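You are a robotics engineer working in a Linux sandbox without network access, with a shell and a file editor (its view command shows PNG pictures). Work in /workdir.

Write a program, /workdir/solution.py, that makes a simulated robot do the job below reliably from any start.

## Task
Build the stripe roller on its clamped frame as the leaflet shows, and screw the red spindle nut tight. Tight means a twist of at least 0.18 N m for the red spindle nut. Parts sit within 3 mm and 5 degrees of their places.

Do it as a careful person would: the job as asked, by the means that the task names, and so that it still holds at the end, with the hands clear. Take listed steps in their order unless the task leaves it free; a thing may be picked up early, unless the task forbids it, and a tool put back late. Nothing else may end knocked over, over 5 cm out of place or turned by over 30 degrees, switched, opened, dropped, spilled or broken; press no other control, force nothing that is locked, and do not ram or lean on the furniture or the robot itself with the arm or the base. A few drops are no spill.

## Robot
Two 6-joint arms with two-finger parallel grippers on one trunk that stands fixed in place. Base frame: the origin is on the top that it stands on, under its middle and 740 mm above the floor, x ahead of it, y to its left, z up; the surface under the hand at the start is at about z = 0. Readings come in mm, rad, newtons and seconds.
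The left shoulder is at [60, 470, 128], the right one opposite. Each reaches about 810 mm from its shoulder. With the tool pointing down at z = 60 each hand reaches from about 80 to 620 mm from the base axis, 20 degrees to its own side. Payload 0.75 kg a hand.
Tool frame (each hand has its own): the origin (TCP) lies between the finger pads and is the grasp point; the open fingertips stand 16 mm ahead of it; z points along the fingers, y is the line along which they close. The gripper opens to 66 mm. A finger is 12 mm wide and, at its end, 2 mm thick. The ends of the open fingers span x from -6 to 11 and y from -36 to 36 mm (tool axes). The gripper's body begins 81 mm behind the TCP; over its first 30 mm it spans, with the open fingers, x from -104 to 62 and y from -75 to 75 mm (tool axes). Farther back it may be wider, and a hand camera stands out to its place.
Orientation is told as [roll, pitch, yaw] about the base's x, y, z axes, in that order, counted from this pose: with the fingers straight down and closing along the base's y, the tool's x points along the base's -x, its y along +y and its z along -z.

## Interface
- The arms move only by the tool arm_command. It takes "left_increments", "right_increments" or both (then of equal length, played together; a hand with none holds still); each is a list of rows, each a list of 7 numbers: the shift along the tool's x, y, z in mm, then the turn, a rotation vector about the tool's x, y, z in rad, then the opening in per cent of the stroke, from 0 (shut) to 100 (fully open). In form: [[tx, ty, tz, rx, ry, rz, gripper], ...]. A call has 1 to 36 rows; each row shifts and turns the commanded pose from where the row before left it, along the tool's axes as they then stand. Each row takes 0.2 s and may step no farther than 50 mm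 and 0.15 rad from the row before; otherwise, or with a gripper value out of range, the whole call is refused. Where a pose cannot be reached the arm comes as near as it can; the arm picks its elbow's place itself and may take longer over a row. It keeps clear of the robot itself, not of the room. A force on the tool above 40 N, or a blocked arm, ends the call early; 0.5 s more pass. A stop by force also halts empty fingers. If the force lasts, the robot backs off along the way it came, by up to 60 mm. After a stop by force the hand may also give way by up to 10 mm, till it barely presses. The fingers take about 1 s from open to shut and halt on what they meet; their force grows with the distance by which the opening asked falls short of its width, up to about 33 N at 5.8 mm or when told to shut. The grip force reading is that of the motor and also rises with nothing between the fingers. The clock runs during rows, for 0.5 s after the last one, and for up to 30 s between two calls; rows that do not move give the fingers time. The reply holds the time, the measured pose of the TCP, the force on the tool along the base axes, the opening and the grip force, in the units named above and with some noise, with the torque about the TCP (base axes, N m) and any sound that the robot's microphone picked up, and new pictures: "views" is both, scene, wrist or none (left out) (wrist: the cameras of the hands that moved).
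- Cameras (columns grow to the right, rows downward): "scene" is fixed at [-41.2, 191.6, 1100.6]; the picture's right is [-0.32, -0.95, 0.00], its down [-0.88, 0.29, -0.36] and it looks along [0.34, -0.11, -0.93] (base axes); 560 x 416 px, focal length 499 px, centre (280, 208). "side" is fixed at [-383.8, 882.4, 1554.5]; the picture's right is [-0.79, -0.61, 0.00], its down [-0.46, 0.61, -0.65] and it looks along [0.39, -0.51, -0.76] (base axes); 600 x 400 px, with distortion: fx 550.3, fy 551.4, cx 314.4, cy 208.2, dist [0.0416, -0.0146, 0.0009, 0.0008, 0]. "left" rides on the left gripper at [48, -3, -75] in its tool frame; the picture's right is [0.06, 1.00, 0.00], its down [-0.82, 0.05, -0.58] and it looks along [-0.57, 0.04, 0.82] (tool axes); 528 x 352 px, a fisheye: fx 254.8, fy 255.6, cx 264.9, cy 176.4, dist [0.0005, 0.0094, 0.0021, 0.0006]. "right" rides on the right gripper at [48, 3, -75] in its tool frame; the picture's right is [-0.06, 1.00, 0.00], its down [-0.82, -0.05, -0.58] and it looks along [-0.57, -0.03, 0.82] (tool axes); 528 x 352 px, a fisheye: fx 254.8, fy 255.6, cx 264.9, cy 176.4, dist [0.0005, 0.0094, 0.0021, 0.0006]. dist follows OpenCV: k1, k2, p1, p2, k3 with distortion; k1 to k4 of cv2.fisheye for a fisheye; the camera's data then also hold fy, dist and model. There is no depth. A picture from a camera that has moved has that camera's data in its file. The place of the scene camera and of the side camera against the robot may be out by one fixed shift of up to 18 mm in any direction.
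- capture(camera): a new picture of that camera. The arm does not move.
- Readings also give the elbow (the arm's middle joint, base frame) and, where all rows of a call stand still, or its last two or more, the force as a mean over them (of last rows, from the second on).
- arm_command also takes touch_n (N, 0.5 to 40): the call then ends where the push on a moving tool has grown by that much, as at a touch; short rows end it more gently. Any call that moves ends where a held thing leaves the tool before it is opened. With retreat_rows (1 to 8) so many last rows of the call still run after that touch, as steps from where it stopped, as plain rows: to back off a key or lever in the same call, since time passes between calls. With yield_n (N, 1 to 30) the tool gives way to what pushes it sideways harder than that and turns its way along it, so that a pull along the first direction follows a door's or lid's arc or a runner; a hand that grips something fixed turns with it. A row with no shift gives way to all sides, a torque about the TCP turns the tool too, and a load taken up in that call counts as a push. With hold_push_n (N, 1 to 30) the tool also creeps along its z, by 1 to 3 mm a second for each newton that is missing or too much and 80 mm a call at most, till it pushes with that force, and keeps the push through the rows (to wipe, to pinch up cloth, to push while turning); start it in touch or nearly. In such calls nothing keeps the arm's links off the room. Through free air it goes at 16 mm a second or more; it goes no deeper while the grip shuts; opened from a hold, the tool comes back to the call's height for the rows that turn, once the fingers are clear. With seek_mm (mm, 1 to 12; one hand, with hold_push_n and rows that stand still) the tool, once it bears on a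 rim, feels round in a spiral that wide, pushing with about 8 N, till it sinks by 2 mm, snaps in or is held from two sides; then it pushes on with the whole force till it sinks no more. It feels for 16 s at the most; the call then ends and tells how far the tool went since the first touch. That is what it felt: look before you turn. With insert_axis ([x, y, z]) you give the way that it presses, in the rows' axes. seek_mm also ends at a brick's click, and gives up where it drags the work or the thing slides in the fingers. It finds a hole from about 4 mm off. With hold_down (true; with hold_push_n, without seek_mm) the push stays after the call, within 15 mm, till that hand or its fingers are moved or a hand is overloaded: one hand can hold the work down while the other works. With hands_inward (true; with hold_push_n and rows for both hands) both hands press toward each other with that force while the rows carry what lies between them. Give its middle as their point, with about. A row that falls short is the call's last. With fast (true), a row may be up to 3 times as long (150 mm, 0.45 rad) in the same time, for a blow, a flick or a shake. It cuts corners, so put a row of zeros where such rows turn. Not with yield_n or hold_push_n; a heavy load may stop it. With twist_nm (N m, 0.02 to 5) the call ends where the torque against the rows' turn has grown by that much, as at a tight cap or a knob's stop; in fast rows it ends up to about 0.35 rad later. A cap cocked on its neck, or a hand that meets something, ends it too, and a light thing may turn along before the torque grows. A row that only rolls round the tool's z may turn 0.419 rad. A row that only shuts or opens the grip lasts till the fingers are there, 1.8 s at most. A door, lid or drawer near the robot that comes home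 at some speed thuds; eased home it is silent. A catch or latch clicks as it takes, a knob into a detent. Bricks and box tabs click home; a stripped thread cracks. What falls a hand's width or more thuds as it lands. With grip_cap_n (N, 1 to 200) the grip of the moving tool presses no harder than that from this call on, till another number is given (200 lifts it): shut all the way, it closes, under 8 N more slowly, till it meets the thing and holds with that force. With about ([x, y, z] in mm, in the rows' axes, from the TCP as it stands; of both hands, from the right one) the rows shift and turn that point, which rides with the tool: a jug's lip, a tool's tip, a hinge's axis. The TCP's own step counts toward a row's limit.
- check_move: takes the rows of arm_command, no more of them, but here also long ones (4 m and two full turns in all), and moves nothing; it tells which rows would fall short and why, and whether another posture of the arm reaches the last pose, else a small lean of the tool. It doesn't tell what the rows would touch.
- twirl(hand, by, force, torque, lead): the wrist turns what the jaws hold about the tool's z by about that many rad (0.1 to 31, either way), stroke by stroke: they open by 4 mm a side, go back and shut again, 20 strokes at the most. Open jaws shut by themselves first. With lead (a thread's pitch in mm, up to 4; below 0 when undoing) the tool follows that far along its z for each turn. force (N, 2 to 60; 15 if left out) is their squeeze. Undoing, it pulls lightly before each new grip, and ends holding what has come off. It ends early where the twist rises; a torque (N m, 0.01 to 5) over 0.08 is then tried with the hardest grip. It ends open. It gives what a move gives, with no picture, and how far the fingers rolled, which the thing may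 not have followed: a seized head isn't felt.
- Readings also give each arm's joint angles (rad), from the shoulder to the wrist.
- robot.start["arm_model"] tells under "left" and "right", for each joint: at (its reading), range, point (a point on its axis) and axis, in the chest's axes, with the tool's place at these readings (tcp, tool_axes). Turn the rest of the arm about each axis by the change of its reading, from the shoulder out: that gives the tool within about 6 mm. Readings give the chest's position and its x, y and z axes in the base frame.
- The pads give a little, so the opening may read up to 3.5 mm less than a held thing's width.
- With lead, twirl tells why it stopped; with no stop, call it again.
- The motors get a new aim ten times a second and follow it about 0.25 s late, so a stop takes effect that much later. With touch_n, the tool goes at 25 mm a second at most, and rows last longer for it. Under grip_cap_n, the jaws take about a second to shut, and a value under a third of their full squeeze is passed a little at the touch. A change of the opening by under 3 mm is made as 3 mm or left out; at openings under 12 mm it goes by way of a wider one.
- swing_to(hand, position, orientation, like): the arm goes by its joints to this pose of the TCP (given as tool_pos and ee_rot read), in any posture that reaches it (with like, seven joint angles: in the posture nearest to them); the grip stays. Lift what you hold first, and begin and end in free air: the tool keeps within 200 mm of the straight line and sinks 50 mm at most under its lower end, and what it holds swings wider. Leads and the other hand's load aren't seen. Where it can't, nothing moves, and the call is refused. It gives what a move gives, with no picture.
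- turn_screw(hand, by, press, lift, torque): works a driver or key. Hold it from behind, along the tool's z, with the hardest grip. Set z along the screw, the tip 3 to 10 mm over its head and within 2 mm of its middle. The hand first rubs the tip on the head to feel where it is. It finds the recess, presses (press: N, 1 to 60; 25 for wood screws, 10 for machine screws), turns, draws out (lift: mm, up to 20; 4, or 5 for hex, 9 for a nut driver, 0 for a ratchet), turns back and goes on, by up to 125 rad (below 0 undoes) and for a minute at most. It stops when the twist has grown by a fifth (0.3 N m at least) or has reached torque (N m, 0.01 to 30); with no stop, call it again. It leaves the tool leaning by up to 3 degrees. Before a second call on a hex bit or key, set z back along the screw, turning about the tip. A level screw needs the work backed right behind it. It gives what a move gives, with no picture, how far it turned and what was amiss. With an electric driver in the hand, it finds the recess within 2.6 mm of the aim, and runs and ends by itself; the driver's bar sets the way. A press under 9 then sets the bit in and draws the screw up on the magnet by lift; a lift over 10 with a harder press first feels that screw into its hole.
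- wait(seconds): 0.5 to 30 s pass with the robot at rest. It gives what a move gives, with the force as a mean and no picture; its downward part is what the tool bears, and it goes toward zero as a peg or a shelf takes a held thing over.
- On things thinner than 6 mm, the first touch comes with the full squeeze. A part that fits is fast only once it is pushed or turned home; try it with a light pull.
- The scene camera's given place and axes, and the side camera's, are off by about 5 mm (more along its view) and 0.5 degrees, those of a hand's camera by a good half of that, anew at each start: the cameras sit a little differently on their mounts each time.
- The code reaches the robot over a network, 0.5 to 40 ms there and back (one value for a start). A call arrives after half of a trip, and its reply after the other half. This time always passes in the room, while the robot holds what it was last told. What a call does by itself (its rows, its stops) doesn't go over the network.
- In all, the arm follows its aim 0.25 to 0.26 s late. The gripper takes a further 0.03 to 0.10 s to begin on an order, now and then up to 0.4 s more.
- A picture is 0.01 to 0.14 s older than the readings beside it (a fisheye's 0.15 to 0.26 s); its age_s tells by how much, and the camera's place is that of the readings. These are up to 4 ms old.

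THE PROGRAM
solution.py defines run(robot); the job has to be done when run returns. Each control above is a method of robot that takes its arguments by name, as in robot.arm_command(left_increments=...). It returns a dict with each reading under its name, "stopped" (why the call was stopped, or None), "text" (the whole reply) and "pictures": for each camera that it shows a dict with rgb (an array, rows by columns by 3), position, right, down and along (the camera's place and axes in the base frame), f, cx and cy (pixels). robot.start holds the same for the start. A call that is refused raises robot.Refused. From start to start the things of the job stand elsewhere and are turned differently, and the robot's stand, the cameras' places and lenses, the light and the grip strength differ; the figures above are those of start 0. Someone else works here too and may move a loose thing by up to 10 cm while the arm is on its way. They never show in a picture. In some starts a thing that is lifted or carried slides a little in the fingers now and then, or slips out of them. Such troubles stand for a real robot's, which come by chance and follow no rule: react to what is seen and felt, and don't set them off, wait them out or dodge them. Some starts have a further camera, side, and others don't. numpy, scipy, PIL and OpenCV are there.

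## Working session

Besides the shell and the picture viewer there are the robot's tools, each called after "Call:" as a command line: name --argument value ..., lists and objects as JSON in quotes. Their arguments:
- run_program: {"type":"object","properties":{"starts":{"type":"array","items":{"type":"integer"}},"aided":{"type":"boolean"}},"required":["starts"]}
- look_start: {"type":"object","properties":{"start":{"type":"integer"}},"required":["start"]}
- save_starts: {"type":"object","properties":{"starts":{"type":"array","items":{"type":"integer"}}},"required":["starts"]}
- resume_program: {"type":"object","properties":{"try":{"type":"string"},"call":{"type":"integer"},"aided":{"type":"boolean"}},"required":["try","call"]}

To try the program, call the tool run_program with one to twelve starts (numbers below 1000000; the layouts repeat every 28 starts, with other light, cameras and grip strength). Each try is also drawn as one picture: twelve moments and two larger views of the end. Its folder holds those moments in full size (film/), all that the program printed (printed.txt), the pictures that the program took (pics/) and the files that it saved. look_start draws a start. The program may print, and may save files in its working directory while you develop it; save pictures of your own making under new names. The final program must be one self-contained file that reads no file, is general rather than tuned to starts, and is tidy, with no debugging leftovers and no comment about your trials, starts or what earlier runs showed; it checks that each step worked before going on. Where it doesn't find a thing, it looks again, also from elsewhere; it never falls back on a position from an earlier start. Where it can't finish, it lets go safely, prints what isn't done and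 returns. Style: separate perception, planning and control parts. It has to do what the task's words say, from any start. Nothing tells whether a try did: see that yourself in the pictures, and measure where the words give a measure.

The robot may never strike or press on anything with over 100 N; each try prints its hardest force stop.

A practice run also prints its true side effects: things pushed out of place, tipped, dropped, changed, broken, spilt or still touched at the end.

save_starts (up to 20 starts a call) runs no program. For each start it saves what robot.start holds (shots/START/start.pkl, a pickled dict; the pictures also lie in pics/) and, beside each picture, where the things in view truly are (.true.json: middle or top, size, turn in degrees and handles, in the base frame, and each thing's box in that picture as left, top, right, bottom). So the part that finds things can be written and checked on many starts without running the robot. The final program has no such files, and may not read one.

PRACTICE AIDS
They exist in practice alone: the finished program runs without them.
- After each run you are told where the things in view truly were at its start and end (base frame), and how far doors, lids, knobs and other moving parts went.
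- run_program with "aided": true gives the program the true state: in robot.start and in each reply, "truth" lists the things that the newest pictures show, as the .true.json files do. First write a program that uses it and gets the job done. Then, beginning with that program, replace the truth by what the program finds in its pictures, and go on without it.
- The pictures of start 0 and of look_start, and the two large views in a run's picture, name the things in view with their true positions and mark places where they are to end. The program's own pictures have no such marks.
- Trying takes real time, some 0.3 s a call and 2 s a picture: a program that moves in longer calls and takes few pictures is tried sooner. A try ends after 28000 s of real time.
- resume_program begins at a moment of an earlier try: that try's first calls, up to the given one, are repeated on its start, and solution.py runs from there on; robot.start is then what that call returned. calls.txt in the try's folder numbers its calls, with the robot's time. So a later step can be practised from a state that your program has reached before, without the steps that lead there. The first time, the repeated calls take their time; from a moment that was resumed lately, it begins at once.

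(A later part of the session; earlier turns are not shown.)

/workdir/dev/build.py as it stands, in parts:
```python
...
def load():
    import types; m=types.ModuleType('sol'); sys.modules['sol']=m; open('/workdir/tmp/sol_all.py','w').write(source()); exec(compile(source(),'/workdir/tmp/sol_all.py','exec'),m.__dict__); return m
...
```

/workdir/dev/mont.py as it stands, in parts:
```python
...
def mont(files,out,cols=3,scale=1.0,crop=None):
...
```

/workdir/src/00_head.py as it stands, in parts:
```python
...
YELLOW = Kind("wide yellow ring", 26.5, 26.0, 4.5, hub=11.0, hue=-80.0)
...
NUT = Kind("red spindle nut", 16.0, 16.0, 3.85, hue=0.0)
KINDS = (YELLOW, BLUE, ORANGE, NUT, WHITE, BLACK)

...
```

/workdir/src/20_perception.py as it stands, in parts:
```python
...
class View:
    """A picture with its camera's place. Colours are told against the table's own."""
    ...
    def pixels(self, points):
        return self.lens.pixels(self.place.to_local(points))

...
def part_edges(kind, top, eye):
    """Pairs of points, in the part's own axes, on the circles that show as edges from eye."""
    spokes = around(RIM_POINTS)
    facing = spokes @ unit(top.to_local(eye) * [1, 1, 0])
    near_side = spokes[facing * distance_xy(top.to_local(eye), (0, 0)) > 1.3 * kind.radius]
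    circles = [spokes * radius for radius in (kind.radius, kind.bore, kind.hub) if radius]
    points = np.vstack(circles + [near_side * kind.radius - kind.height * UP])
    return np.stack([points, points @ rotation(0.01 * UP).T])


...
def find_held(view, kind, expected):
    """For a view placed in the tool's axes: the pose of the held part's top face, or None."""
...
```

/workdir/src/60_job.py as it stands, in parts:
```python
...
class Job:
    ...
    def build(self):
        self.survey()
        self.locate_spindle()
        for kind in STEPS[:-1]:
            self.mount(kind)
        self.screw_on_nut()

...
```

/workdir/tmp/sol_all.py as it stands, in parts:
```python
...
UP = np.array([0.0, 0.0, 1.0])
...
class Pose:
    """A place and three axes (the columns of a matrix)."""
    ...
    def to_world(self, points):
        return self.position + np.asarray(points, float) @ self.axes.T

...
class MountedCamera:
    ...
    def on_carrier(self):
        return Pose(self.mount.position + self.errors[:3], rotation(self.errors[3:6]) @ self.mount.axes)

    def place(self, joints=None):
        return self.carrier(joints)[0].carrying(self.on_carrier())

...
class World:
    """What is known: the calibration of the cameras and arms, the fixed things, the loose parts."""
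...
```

```bash
cd /workdir; cl(){ sed -E "s/\{\"(right|left) joints allow[^]]*\]//; s/, 'hardest press of base, trunk or arm so far': '[0-9]+ N'//; s/, 'stops so far': [0-9]+//; s/ +\}?$//" "$@"; }; cl runs/011_start0/printed.txt | grep -v capture | cut -c1-230 | head -118
```

```text
 #1 t4 l n3 [310.5, 469.3, 301.7] op65.9 g0.1 F[1.4, -0.1, 3.8]
 #2 t6 r n9 [311.4, -470.1, 299.3] op65.9 g0.0 F[6.2, -0.3, 5.2]
 #4 t13 l n15 [239.5, 192.0, 270.6] op65.9 g0.0 F[1.7, -1.5, 3.1]
    note_roughly 6 pairs
 #6 t16 l n8 [179.1, 37.3, 232.6] op65.9 g0.0 F[-2.0, 7.2, -3.6]
    note_roughly 6 pairs
 #8 t20 l n10 [184.2, 86.9, 199.5] op65.9 g0.1 F[0.6, -0.8, 2.0]
    note_roughly 5 pairs
 #10 t25 l n17 [315.8, 468.4, 298.7] op65.9 g0.0 F[5.5, 0.0, 2.4]
 #11 t27 r n11 [331.5, -415.7, 289.1] op65.9 g0.1 F[-4.8, -0.6, -2.6]
    note_roughly 4 pairs
 #13 t32 r n16 [331.1, -286.3, 277.6] op65.9 g0.2 F[-5.2, -3.0, -3.0]
    note_roughly 3 pairs
 #15 t38 r n21 [352.3, -196.8, 268.6] op65.9 g0.1 F[-5.2, -4.9, -4.2]
    note_roughly 7 pairs
 #17 t42 r n12 [240.1, -189.1, 296.2] op65.9 g0.0 F[3.6, 6.0, 2.2]
    note_roughly 5 pairs
 #19 t47 r n18 [199.4, -198.4, 275.1] op65.9 g0.1 F[-2.4, -3.5, -3.3]  stopped in row 18 (right hand): the arm was blocked (upper arm on something outside); the commanded pose is now the measured one , 'the right upper arm leant o
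 #20 t49 r n3 [197.9, -197.2, 275.0] op65.9 g0.0 F[-0.2, -0.1, 1.6]  stopped in row 3 (right hand): the arm was blocked (upper arm on something outside); the commanded pose is now the measured one , 'the right upper arm leant on s
 #21 t50 r n3 [197.7, -197.1, 275.0] op65.9 g0.0 F[3.3, 8.7, 3.2]   , 'the right upper arm leant on something, up to 24 N': ''}
    note_roughly 9 pairs
 #23 t54 r n14 [214.3, -79.9, 271.4] op65.9 g0.0 F[-2.8, -7.9, -4.4]   , 'the right upper arm leant on something, up to 29 N': ''}
    note_roughly 9 pairs
    survey Layout(frame=Footprint(middle=array([ 322.8, -205.5]), yaw=np.float64(1.567864252347508)), leaflets=[Footprint(middle=array([ 512., -142.]), yaw=np.float64(0.0)), Footprint(middle=array([512., 507.]), yaw=np.float64(0.0
yellow[ 425.9 -276.3]q0.97 blue[ 432.2 -178.9]q0.94 blue[426.3 -29.4]q0.93 yellow[262.1 146.2]q0.93 orange[381.9 146.6]q0.98 orange[ 189.6 -232.4]q0.98 white[210.4 -18.1]q0.99 red[ 92.4 -46.3]q0.94 black[ 200.3 -114.4]q0.82 black[
 left [-1.27  0.59 -0.8 ] [ 0.02 -0.22  0.01  0.02  0.17 -0.09 -0.38  1.05 -0.91  0.   -0.4  -0.37  0.03 -1.78  0.  ]
 right [ 0.49 -1.16  0.65] [-0.32 -0.23  0.05  0.17 -0.29  0.03  0.04  0.05  1.14  0.    0.9   0.49 -0.96  2.88  0.  ]
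    keep_spindle [ 323.04 -125.      0.  ]
 #25 t73 r n12 [292.3, -100.8, 246.2] op65.9 g0.1 F[-5.4, -8.3, -4.7]
 #27 t74 r n5 [357.0, -150.3, 245.7] op65.9 g0.0 F[0.0, -0.4, 2.8]
 #29 t76 r n4 [317.1, -134.7, 239.8] op65.9 g0.1 F[7.1, 8.9, 4.1]
    keep_spindle [ 323.44 -125.1 ]
    choose == orange end disc [ 189.56 -232.45   10.  ] right tilt 0.0 room 33.4 open 62.0
 #31 t80 r n13 [193.6, -226.7, 65.0] op65.9 g0.1 F[1.1, 1.3, 3.6]
 #32 t81 r n2 [193.5, -226.9, 64.4] op62.1 g0.0 F[1.0, 1.3, 3.2]
 #34 t83 r n5 [192.7, -227.9, 41.4] op62.1 g0.2 F[0.8, 1.0, 3.2]
    slide miss [-0.09 -0.93 -4.45] [-0.02 -0.04  0.12] trim [-1.16 -2.41  0.  ] z 40.4
 #35 t85 r n6 [192.9, -227.2, 25.6] op62.1 g0.1 F[-0.4, 1.6, 3.2]
    slide miss [-0.24 -1.54  0.35] [-0.11  0.01  0.  ] trim [-1.24 -3.34 -4.45] z 24.6
 #36 t86 r n4 [191.8, -229.3, 19.1] op62.1 g0.0 F[-0.1, 0.7, 3.3]
    slide miss [ 0.89  0.62 -0.15] [-0.   -0.05  0.06] trim [-1.49 -4.88 -4.1 ] z 18.2
 #37 t87 r n2 [191.9, -229.1, 18.6] op38.7 g33.3 F[0.0, -0.1, 3.2]
 #38 t88 r n2 [191.9, -229.1, 18.6] op38.7 g33.1 F[0.1, 0.8, 3.3]
 #39 t90 r n5 [189.5, -235.3, 52.5] op38.7 g32.5 F[0.5, 0.3, -4.7]
    slide miss [3.02 6.29 8.44] [ 1.39 -0.78 -0.12] trim [-1.49 -4.88 -4.1 ] z 51.6
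 #40 t94 r n15 [325.3, -125.9, 244.7] op38.7 g33.5 F[-5.6, -6.8, -6.0]
    find_held expected [2.26 0.   7.65] [-0.1   0.05] got [1.98 0.03 9.38] [2.13 0.05] q0.72
 #42 t95 r n5 [327.1, -123.4, 234.1] op38.7 g32.8 F[-4.8, -7.1, -4.1]
    slide miss [-0.84 -0.37 -0.09] [-0.13 -0.01  0.03] trim [-0.49  0.31  0.  ] z 232.4
 #43 t97 r n5 [327.4, -122.9, 229.1] op38.7 g33.0 F[3.2, 3.6, 3.5]
    slide miss [-1.13 -0.85 -1.1 ] [-0.13 -0.01  0.03] trim [-1.33 -0.06 -0.09] z 227.4
 #44 t98 r n5 [326.5, -123.2, 220.3] op38.7 g32.6 F[6.0, 6.9, 3.1]
    slide miss [-0.21 -0.53  3.7 ] [ 0.24 -0.29  0.03] trim [-2.46 -0.9  -1.19] z 218.6
 #45 t99 r n2 [326.3, -123.2, 220.3] op38.7 g32.7 F[2.9, 4.2, -0.4]
    slide miss [-0.01 -0.53  2.7 ] [ 0.24 -0.29  0.03] trim [-2.67 -1.44  2.51] z 218.6
 #46 t100 r n2 [325.3, -124.6, 220.5] op38.7 g32.7 F[-1.4, -0.7, -3.6]
    slide miss [0.99 0.87 2.5 ] [ 0.66 -0.59 -0.02] trim [-2.68 -1.97  5.22] z 218.8
 #47 t101 r n2 [325.3, -124.6, 224.6] op38.7 g33.1 F[-2.0, -3.7, -3.7]
    slide miss [ 0.99  0.87 -1.6 ] [ 0.52 -0.49  0.03] trim [-1.69 -1.1   7.72] z 222.9
 #48 t103 r n8 [327.3, -122.1, 215.8] op38.7 g33.0 F[4.3, 4.6, 9.5]
    slide miss [-0.97 -1.57 -7.8 ] [-0.06  0.08  0.03] trim [-0.71 -0.23  6.13] z 214.1
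 #49 t112 r n3 [326.0, -123.2, 138.7] op38.7 g32.6 F[1.9, 2.6, 2.3] {'hold_push_n': 8.0, 'seek_mm': 4.0}  , 'the right tool went since the first touch': [-0.9, -1.6, -77.0]}
    enter True underside [ -0.4    0.37 -81.34]
 #50 t113 r n2 [326.3, -123.0, 134.4] op38.7 g32.8 F[-1.2, -1.6, -0.5]
    slide miss [ 0.26 -0.38  0.98] [-0.1   0.11 -0.01] trim [0. 0. 0.] z 132.7
 #51 t114 r n2 [326.5, -122.9, 132.7] op38.7 g33.0 F[2.8, 2.5, 3.3]
    slide miss [ 0.07 -0.47 -0.65] [0.06 0.13 0.04] trim [ 0.13 -0.19  0.  ] z 131.0
 #52 t114 r n2 [326.2, -122.9, 129.2] op38.7 g33.0 F[1.6, 2.5, 3.0]
    slide miss [ 0.38 -0.45 -0.48] [0.06 0.13 0.04] trim [ 0.16 -0.42  0.  ] z 127.5
 #53 t116 r n2 [326.3, -123.0, 129.2] op61.8 g0.1 F[-0.8, -1.4, -1.1]
 #54 t117 r n2 [326.3, -123.0, 129.2] op61.8 g0.2 F[-0.3, -1.2, -0.4]
 #55 t119 r n8 [326.0, -124.5, 234.5] op61.8 g0.1 F[-2.8, -3.2, -5.0]
    slide miss [ 0.22  0.69 11.21] [ 1.31 -0.86  0.14] trim [ 0.16 -0.42  0.  ] z 232.8
 #56 t121 r n6 [271.1, -195.6, 238.5] op65.6 g0.0 F[4.8, 6.3, 3.5]
seated orange end disc [-0.3  -0.5   0.16] 0.5908862873158962
    choose == wide yellow ring [ 425.78 -276.23   26.  ] right tilt 0.0 room 15.4 open 66.0
 #59 t127 r n14 [428.6, -274.7, 69.0] op65.6 g0.0 F[0.7, 0.4, 3.2]
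 #61 t129 r n5 [429.4, -273.9, 45.2] op65.6 g0.1 F[1.8, 0.7, 3.5]
    slide miss [ 0.19 -0.91  0.22] [ 0.12 -0.17 -0.09] trim [ 1.4  -0.29  0.  ] z 43.8
 #62 t130 r n4 [429.9, -273.7, 34.9] op65.6 g0.1 F[1.3, 1.6, 3.2]
    slide miss [-0.25 -1.07 -0.46] [ 0.03  0.12 -0.03] trim [ 1.59 -1.2   0.22] z 33.5
 #63 t131 r n5 [430.4, -275.6, 27.8] op65.6 g0.0 F[1.5, 1.1, 3.6]
    slide miss [-0.71  0.85 -0.36] [ 0.03  0.12 -0.03] trim [ 1.34 -2.28 -0.24] z 26.4
 #64 t133 r n2 [430.4, -275.4, 27.1] op50.9 g32.5 F[4.7, 2.2, 10.1]
 #65 t134 r n2 [430.5, -275.4, 27.1] op50.9 g33.3 F[4.0, 2.4, 8.9]
 #66 t135 r n5 [424.5, -278.8, 54.2] op50.9 g33.1 F[-0.4, 0.7, -4.7]
    slide miss [ 4.95  3.91 15.19] [ 0.61 -1.6   0.14] trim [ 1.34 -2.28 -0.24] z 52.8
 #67 t140 r n18 [325.7, -123.7, 234.7] op50.9 g33.6 F[7.1, 8.9, 4.1]
    find_held expected [ 3.24  0.   -0.35] [-0.13  0.13] got [1.61 0.1  8.33] [-4.27  0.13] q0.69
 #69 t141 r n4 [325.8, -123.7, 237.7] op50.9 g32.6 F[6.4, 8.8, 4.6]
    slide miss [-0.19 -1.03 11.12] [ 0.61 -0.35  0.21] trim [-0.84 -1.8   0.  ] z 236.3
 #70 t142 r n4 [326.2, -125.5, 241.3] op50.9 g33.2 F[2.4, 3.5, -1.4]
    slide miss [-0.58  0.78  1.52] [-0.04 -0.16  0.19] trim [-1.03 -2.83 11.12] z 239.9
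 #71 t144 r n3 [326.3, -125.6, 240.7] op50.9 g32.9 F[5.7, 7.4, 2.5]
    slide miss [-0.67  0.89 -1.88] [-0.17  0.15  0.21] trim [-1.61 -2.05 12.64] z 239.3
 #72 t145 r n2 [325.5, -124.8, 238.2] op50.9 g33.4 F[6.1, 7.9, 4.4]
    slide miss [ 0.13  0.09 -0.38] [-0.17  0.15  0.21] trim [-2.29 -1.16 10.76] z 236.8
 #73 t147 r n8 [325.4, -124.2, 222.9] op50.9 g32.9 F[6.3, 7.6, 4.4]
    slide miss [ 0.26 -0.46 -0.09] [-0.1   0.24  0.22] trim [-2.16 -1.07 10.38] z 221.5
    enter True underside [ -0.12   0.52 -11.92]
 #74 t149 r n8 [325.2, -125.0, 191.9] op50.9 g32.9 F[6.8, 8.3, 3.1]
    slide miss [ 0.53  0.43 -0.51] [-0.3   0.46  0.12] trim [-2.03 -1.3  10.38] z 190.5
 #75 t151 r n8 [325.0, -124.9, 166.3] op50.9 g32.3 F[5.8, 5.6, 4.4]
    slide miss [ 0.8   0.43 -6.39] [-0.9   0.98  0.13] trim [-1.77 -1.09 10.38] z 164.9
 #76 t153 r n8 [325.0, -124.7, 138.9] op50.9 g32.9 F[1.8, 2.4, 3.0]
    slide miss [  0.88   0.35 -10.47] [-1.31  1.28  0.14] trim [-1.37 -0.87 10.38] z 137.5
 #77 t155 r n2 [325.2, -124.8, 138.9] op65.9 g0.0 F[0.2, -0.6, -1.0]
 #78 t156 r n2 [325.2, -124.8, 138.9] op65.9 g0.0 F[0.0, -1.4, -0.7]
 #79 t158 r n8 [324.8, -126.0, 240.7] op65.9 g0.0 F[-0.9, -1.0, -4.5]
    slide miss [0.81 1.27 4.7 ] [0.16 0.2  0.34] trim [-1.37 -0.87 10.38] z 239.3
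 #80 t160 r n6 [270.9, -195.0, 237.3] op65.9 g0.2 F[4.6, 6.7, 2.0]
seated wide yellow ring [-0.16 -0.06 -3.49] 0.7387727584818804
    choose == short black spacer [ 200.37 -114.31   10.  ] right tilt 0.0 room 26.7 open 48.0
 #83 t165 r n12 [203.3, -111.1, 61.1] op65.9 g0.0 F[0.9, 0.9, 2.7]
 #84 t166 r n2 [203.3, -111.3, 60.6] op48.0 g0.1 F[0.6, 1.6, 2.8]
 #86 t168 r n5 [202.9, -109.6, 36.3] op48.0 g0.0 F[0.5, 1.1, 2.7]
    slide miss [-0.44 -0.59  0.88] [-0.12 -0.06 -0.09] trim [-0.19  0.57  0.  ] z 35.1
 #87 t170 r n4 [201.9, -110.3, 25.6] op48.0 g0.0 F[-0.1, 1.7, 3.0]
```

```bash
cd /workdir; grep -E "^ #(19|20|21|23) " runs/011_start0/printed.txt | cut -c60-700; grep -E "find_held|seated|enter|keep_sp" runs/011_start19/printed.txt; python3 - <<'E'
import pickle
L=pickle.load(open('/workdir/runs/011_start0/log.pkl','rb'))
for i in (19,23,49): print(L[i][2]['text'][:1500]); print()
E
ls runs/011_start0/film runs/011_start0/pics | head -60 | tr '\n' ' '
```

```text
3.5, -3.3]  stopped in row 18 (right hand): the arm was blocked (upper arm on something outside); the commanded pose is now the measured one {"right joints allow a turn about the tool's z of": [2.967, -2.967], 'the right upper arm leant on something, up to 41 N': '', 'hardest press of base, trunk or arm so far': '41 N', 'stops so far': 1, 'stopped in row 18 (right hand)': 'the arm was blocked (upper arm on something outside); the commanded pose is now the measured one'}
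.1, 1.6]  stopped in row 3 (right hand): the arm was blocked (upper arm on something outside); the commanded pose is now the measured one {"right joints allow a turn about the tool's z of": [2.967, -2.967], 'the right upper arm leant on something, up to 42 N': '', 'hardest press of base, trunk or arm so far': '42 N', 'stops so far': 2, 'stopped in row 3 (right hand)': 'the arm was blocked (upper arm on something outside); the commanded pose is now the measured one'}
, 3.2]   {"right joints allow a turn about the tool's z of": [2.967, -2.967], 'the right upper arm leant on something, up to 24 N': '', 'hardest press of base, trunk or arm so far': '42 N', 'stops so far': 2}
.9, -4.4]   {"right joints allow a turn about the tool's z of": [1.571, -4.538], 'the right upper arm leant on something, up to 29 N': '', 'hardest press of base, trunk or arm so far': '42 N', 'stops so far': 2}
    keep_spindle [ 332.9 -221.7    0. ]
    keep_spindle [ 333.5 -222.6]
    find_held expected [2.18 0.   6.9 ] [ 0.24 -0.05] got [ 1.76 -0.22  8.15] [ 2.37 -0.05] q0.69
    enter True underside [  0.34   0.31 -11.67]
seated orange end disc [-0.46 -0.32 -0.64] 0.6944979707964261
    find_held expected [2.83 0.   0.05] [ 0.18 -0.07] got [ 2.42 -0.2   1.1 ] [-1.77 -0.07] q0.79
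    enter True underside [-0.56 -1.04 -9.84]
seated wide yellow ring [ 0.11  0.27 -1.62] 0.7761336833156619
    find_held expected [3.6  0.   6.53] [ 0.08 -0.17] got [ 3.97 -0.21 10.87] [ 3.19 -0.17] q0.71
    enter True underside [ -0.45  -0.44 -12.23]
seated short black spacer [ 0.41  0.32 -2.12] 0.5302895671716699
t: 47.3
left_tool_pos: [313.9, 468.8, 297.9]
left_ee_rot: [-0.009, -0.014, 0.014]
left_ft_force: [0.9, -1.6, 0.0]
left_mean force: [1.88, -0.1, 0.79]
left_wrist_torque: [0.06, 0.05, 0.02]
left_opening: 65.9
left_finger_force: 0.0
left_joint angles: [-0.002, -0.332, 0.0, 1.677, 0.009, 1.782, 0.014]
left_elbow: [19.1, 469.9, 431.1]
right_tool_pos: [199.4, -198.4, 275.1]
right_ee_rot: [-0.023, -0.321, 1.143]
right_ft_force: [-2.4, -3.5, -3.3]
right_mean force: [2.65, 4.51, 3.42]
right_wrist_torque: [-0.17, 0.06, 0.0]
right_opening: 65.9
right_finger_force: 0.1
right_joint angles: [1.105, -0.379, 0.0, 1.829, -0.012, 1.37, -0.035]
right_elbow: [35.0, -520.0, 429.0]
right joints allow a turn about the tool's z of: [2.967, -2.967]
the right upper arm leant on something, up to 41 N
chest position: [0.1, 0.1, 128.0]
chest axes: [[1.0, 0.0, 0.0], [0.0, 1.0, 0.0], [0.0, 0.0, 1.0]]
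hardest press of base, trunk or arm so far: 41 N
stops so far: 1
stopped in row 18 (right hand): the arm was blocked (upper arm on something outside); the commanded pose is now the measured one

t: 54.5
left_tool_pos: [313.9, 468.9, 298.0]
left_ee_rot: [-0.009, -0.014, 0.014]
left_ft_force: [-0.1, -1.5, -0.4]
left_mean force: [0.6, -0.14, 0.34]
left_wrist_torque: [-0.01, 0.02, 0.0]
left_opening: 65.9
left_finger_force: 0.0
left_joint angles: [-0.002, -0.332, 0.0, 1.677, 0.009, 1.782, 0.014]
left_elbow: [19.1, 469.9, 431.1]
right_tool_pos: [214.3, -79.9, 271.4]
right_ee_rot: [0.103, -0.012, -0.281]
right_ft_force: [-2.8, -7.9, -4.4]
right_mean force: [-2.83, -7.41, -5.23]
right_wrist_torque: [0.22, -0.06, 0.03]
right_opening: 65.9
right_finger_force: 0.0
right_joint angles: [1.194, 0.152, 0.0, 1.237, -0.002, 1.651, 1.475]
right_elbow: [98.0, -373.1, 416.1]
right joints allow a turn about the tool's z of: [1.571, -4.538]
the right upper arm leant on something, up to 29 N
chest position: [0.1, 0.1, 128.0]
chest axes: [[1.0, 0.0, 0.0], [0.0, 1.0, 0.0], [0.0, 0.0, 1.0]]
hardest press of base, trunk or arm so far: 42 N
stops so far: 2

t: 111.7
left_tool_pos: [313.8, 469.1, 298.4]
left_ee_rot: [-0.009, -0.016, 0.016]
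left_ft_force: [0.6, 0.0, -0.3]
left_mean force: [-0.02, -0.09, 0.0]
left_wrist_torque: [-0.01, -0.02, 0.05]
left_opening: 65.9
left_finger_force: 0.1
left_joint angles: [-0.003, -0.333, 0.0, 1.677, 0.009, 1.782, 0.012]
left_elbow: [18.1, 470.0, 431.0]
right_tool_pos: [326.0, -123.2, 138.7]
right_ee_rot: [0.0, 0.019, 0.936]
right_ft_force: [1.9, 2.6, 2.3]
right_mean force: [2.77, 2.91, 3.81]
right_wrist_torque: [-0.11, 0.14, -0.02]
right_opening: 38.7
right_finger_force: 32.6
right_joint angles: [0.916, 0.305, 0.0, 1.461, 0.0, 1.396, -0.019]
right_elbow: [149.0, -352.8, 395.9]
right joints allow a turn about the tool's z of: [2.967, -2.967]
the right tool went since the first touch: [-0.9, -1.6, -77.0]
chest position: [0.1, 0.1, 128.0]
chest axes: [[1.0, 0.0, 0.0], [0.0, 1.0, 0.0], [0.0, 0.0, 1.0]]
hardest press of base, trunk or arm so far: 42 N
stops so far: 2

runs/011_start0/film: 00_0s.png 01_6s.png 02_27s.png 03_47s.png 04_80s.png 05_94s.png 06_119s.png 07_129s.png 08_158s.png 09_168s.png 10_200s.png 11_200s.png  runs/011_start0/pics: 000_left.json 000_left.png 000_right.json 000_right.png 000_scene.json 000_scene.png 000_side.json 000_side.png 004_scene.json 004_scene.png 007_left.json 007_left.png 009_left.json 009_left.png 012_left.json 012_left.png 016_right.json 016_right.png 018_right.json 018_right.png 021_right.json 021_right.png 023_right.json 023_right.png 028_right.json 028_right.png 031_right.json 031_right.png 034_right.json 034_right.png 036_right.json 036_right.png 038_right.json 038_right.png 042_right.json 042_right.png 052_right.json 052_right.png 071_right.json 071_right.png 072_scene.json 072_scene.png 074_right.json 074_right.png 084_right.json 
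```

View /workdir/runs/011_start0/film.png

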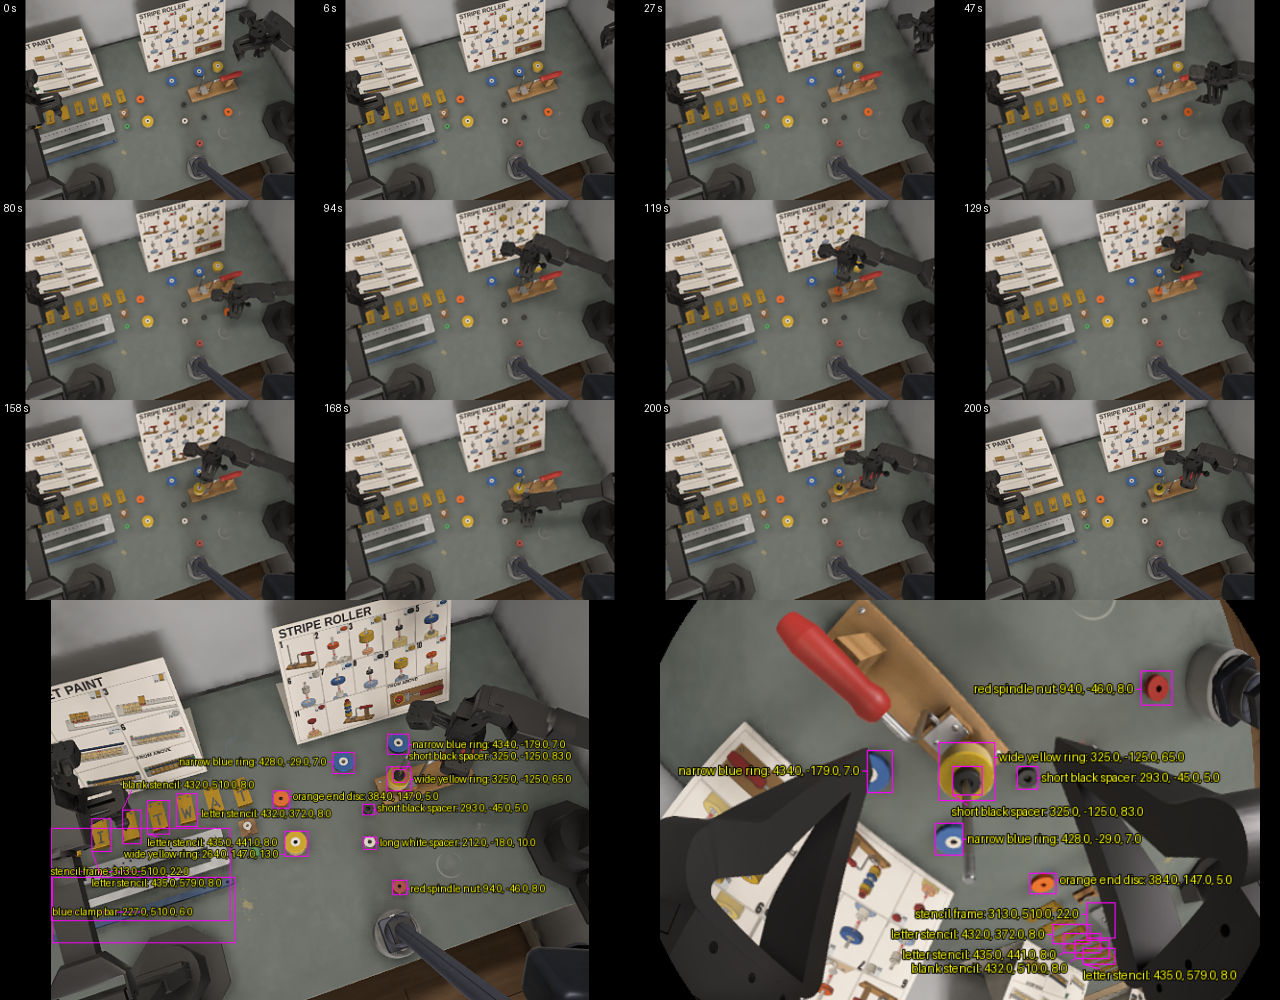

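```bash
cd /workdir; cat > tmp/c3.py <<'E'
import sys,pickle,numpy as np,cv2; sys.path.insert(0,'dev'); import build; S=build.load(); from mont import mont
ims=[]
for run,idx in (('011_start0',None),('011_start19',None)):
    L=pickle.load(open(f'runs/{run}/log.pkl','rb'))
    for i,(n,k,r) in enumerate(L):
        if n=='capture' and k['camera']=='right' and 't' in L[i-1][2] and L[i-1][2]['right_finger_force']>20: ims.append(r['pictures']['right']['rgb']); print(run,i)
mont(ims,'tmp/m.png',3,2.0,(140,70,390,280))
E
python3 tmp/c3.py
```

```text
011_start0 41
011_start0 68
011_start0 93
011_start19 39
011_start19 64
011_start19 88
```

View /workdir/tmp/m.png

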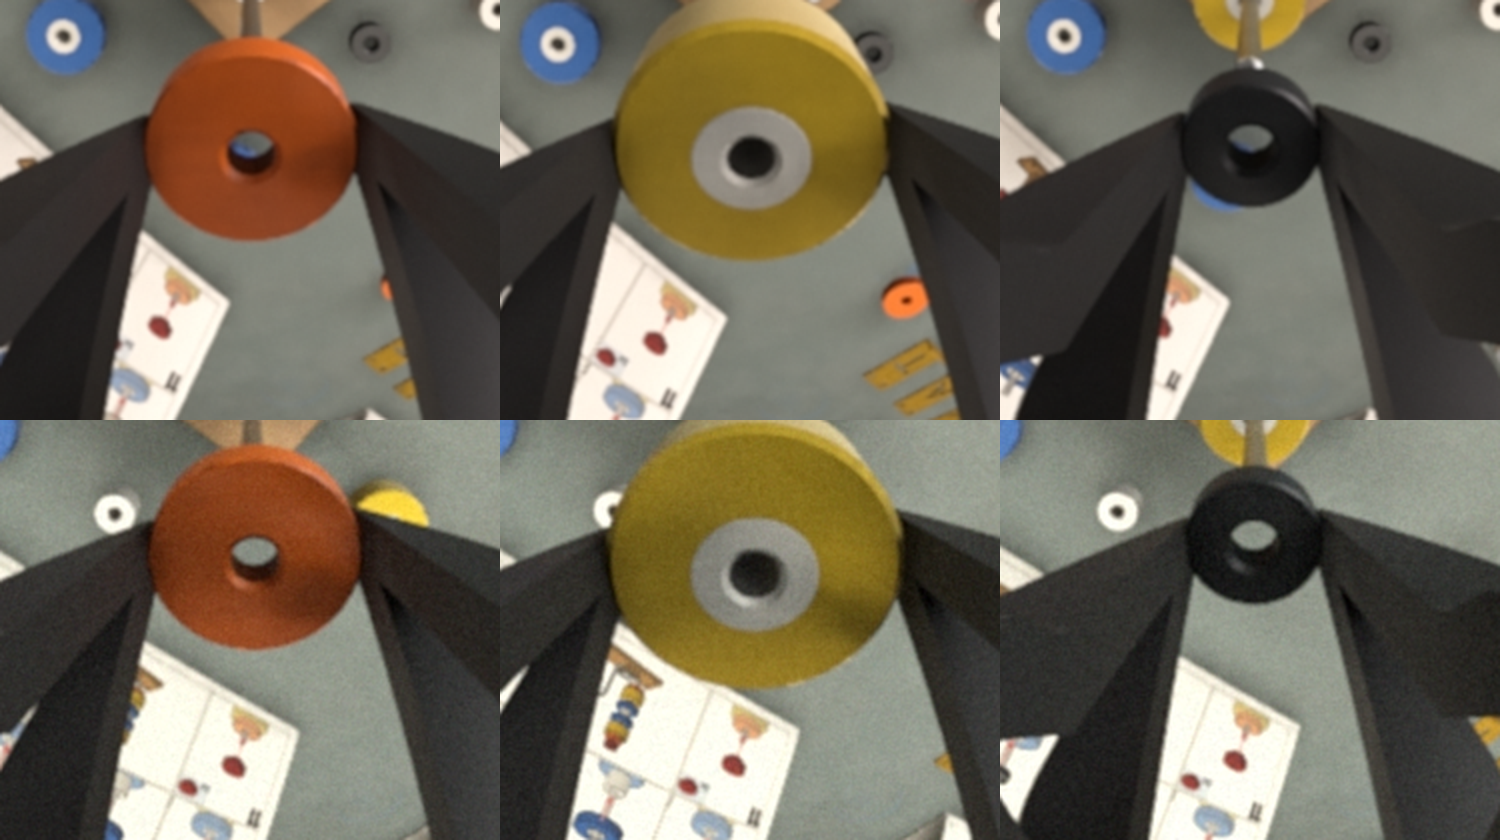

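```bash
cd /workdir; grep -c -i thud runs/011_*/printed.txt; python3 - <<'E'
p='src/00_head.py'; s=open(p).read()
s=s.replace('''KINDS = (YELLOW''','''RIM_CHAMFER = 1.0
BORE_CHAMFER = 1.3
KINDS = (YELLOW''')
open(p,'w').write(s)
p='src/20_perception.py'; s=open(p).read()
s=s.replace('''    circles = [spokes * radius for radius in (kind.radius, kind.bore, kind.hub) if radius]
    points = np.vstack(circles + [near_side * kind.radius - kind.height * UP])
''','''    circles = [spokes * radius - depth * UP for radius, depth in (
        (kind.radius, RIM_CHAMFER), (kind.bore, BORE_CHAMFER), (kind.hub, 0.0)) if radius]
    points = np.vstack(circles + [near_side * kind.radius - (kind.height - RIM_CHAMFER) * UP])
''')
open(p,'w').write(s)
E
cat > tmp/c4.py <<'E'
import sys,pickle,numpy as np,cv2; sys.path.insert(0,'dev'); import build; S=build.load(); from mont import mont
np.set_printoptions(precision=2,suppress=True,linewidth=160)
ims=[]
for run,idx in (('011_start0',(41,68,93)),('011_start19',(39,64,88))):
    L=pickle.load(open(f'runs/{run}/log.pkl','rb')); w=S.World(L[0][2]); m=w.arms['right']
    for i,kind,z in zip(idx,S.STEPS,(8,0,8)):
        pic=L[i][2]['pictures']['right']; v=S.View(pic,m.on_carrier())
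        top,q=S.find_held(v,kind,S.Pose(np.array([3,0,z],float),S.POINTING_DOWN))
        print(run,kind.name,top.position,np.degrees(top.axes[0,2]).round(1),round(q,2))
        im=cv2.resize((255*(pic['rgb']/255.)**.6).astype(np.uint8),None,fx=3,fy=3,interpolation=cv2.INTER_CUBIC)
        for p in v.pixels(top.to_world(S.part_edges(kind,top,v.place.position)[0])): cv2.circle(im,tuple(int(x) for x in np.round((p+.5)*3-.5)),1,(0,255,255),-1)
        ims.append(im[200:640,540:1040])
mont(ims,'tmp/m.png',3,1.0)
E
python3 tmp/c4.py
```

```text
runs/011_start0/printed.txt:0
runs/011_start19/printed.txt:0
011_start0 orange end disc [2.17 0.73 6.98] 0.2 0.6
011_start0 wide yellow ring [1.58 0.79 6.34] -4.6 0.7
011_start0 short black spacer [3.35 0.63 7.35] 0.9 0.71
011_start19 orange end disc [4.68 1.4  8.18] 0.7 0.6
011_start19 wide yellow ring [5.18 1.4  1.91] -0.8 0.79
011_start19 short black spacer [ 7.01  1.38 10.7 ] 1.2 0.76
```

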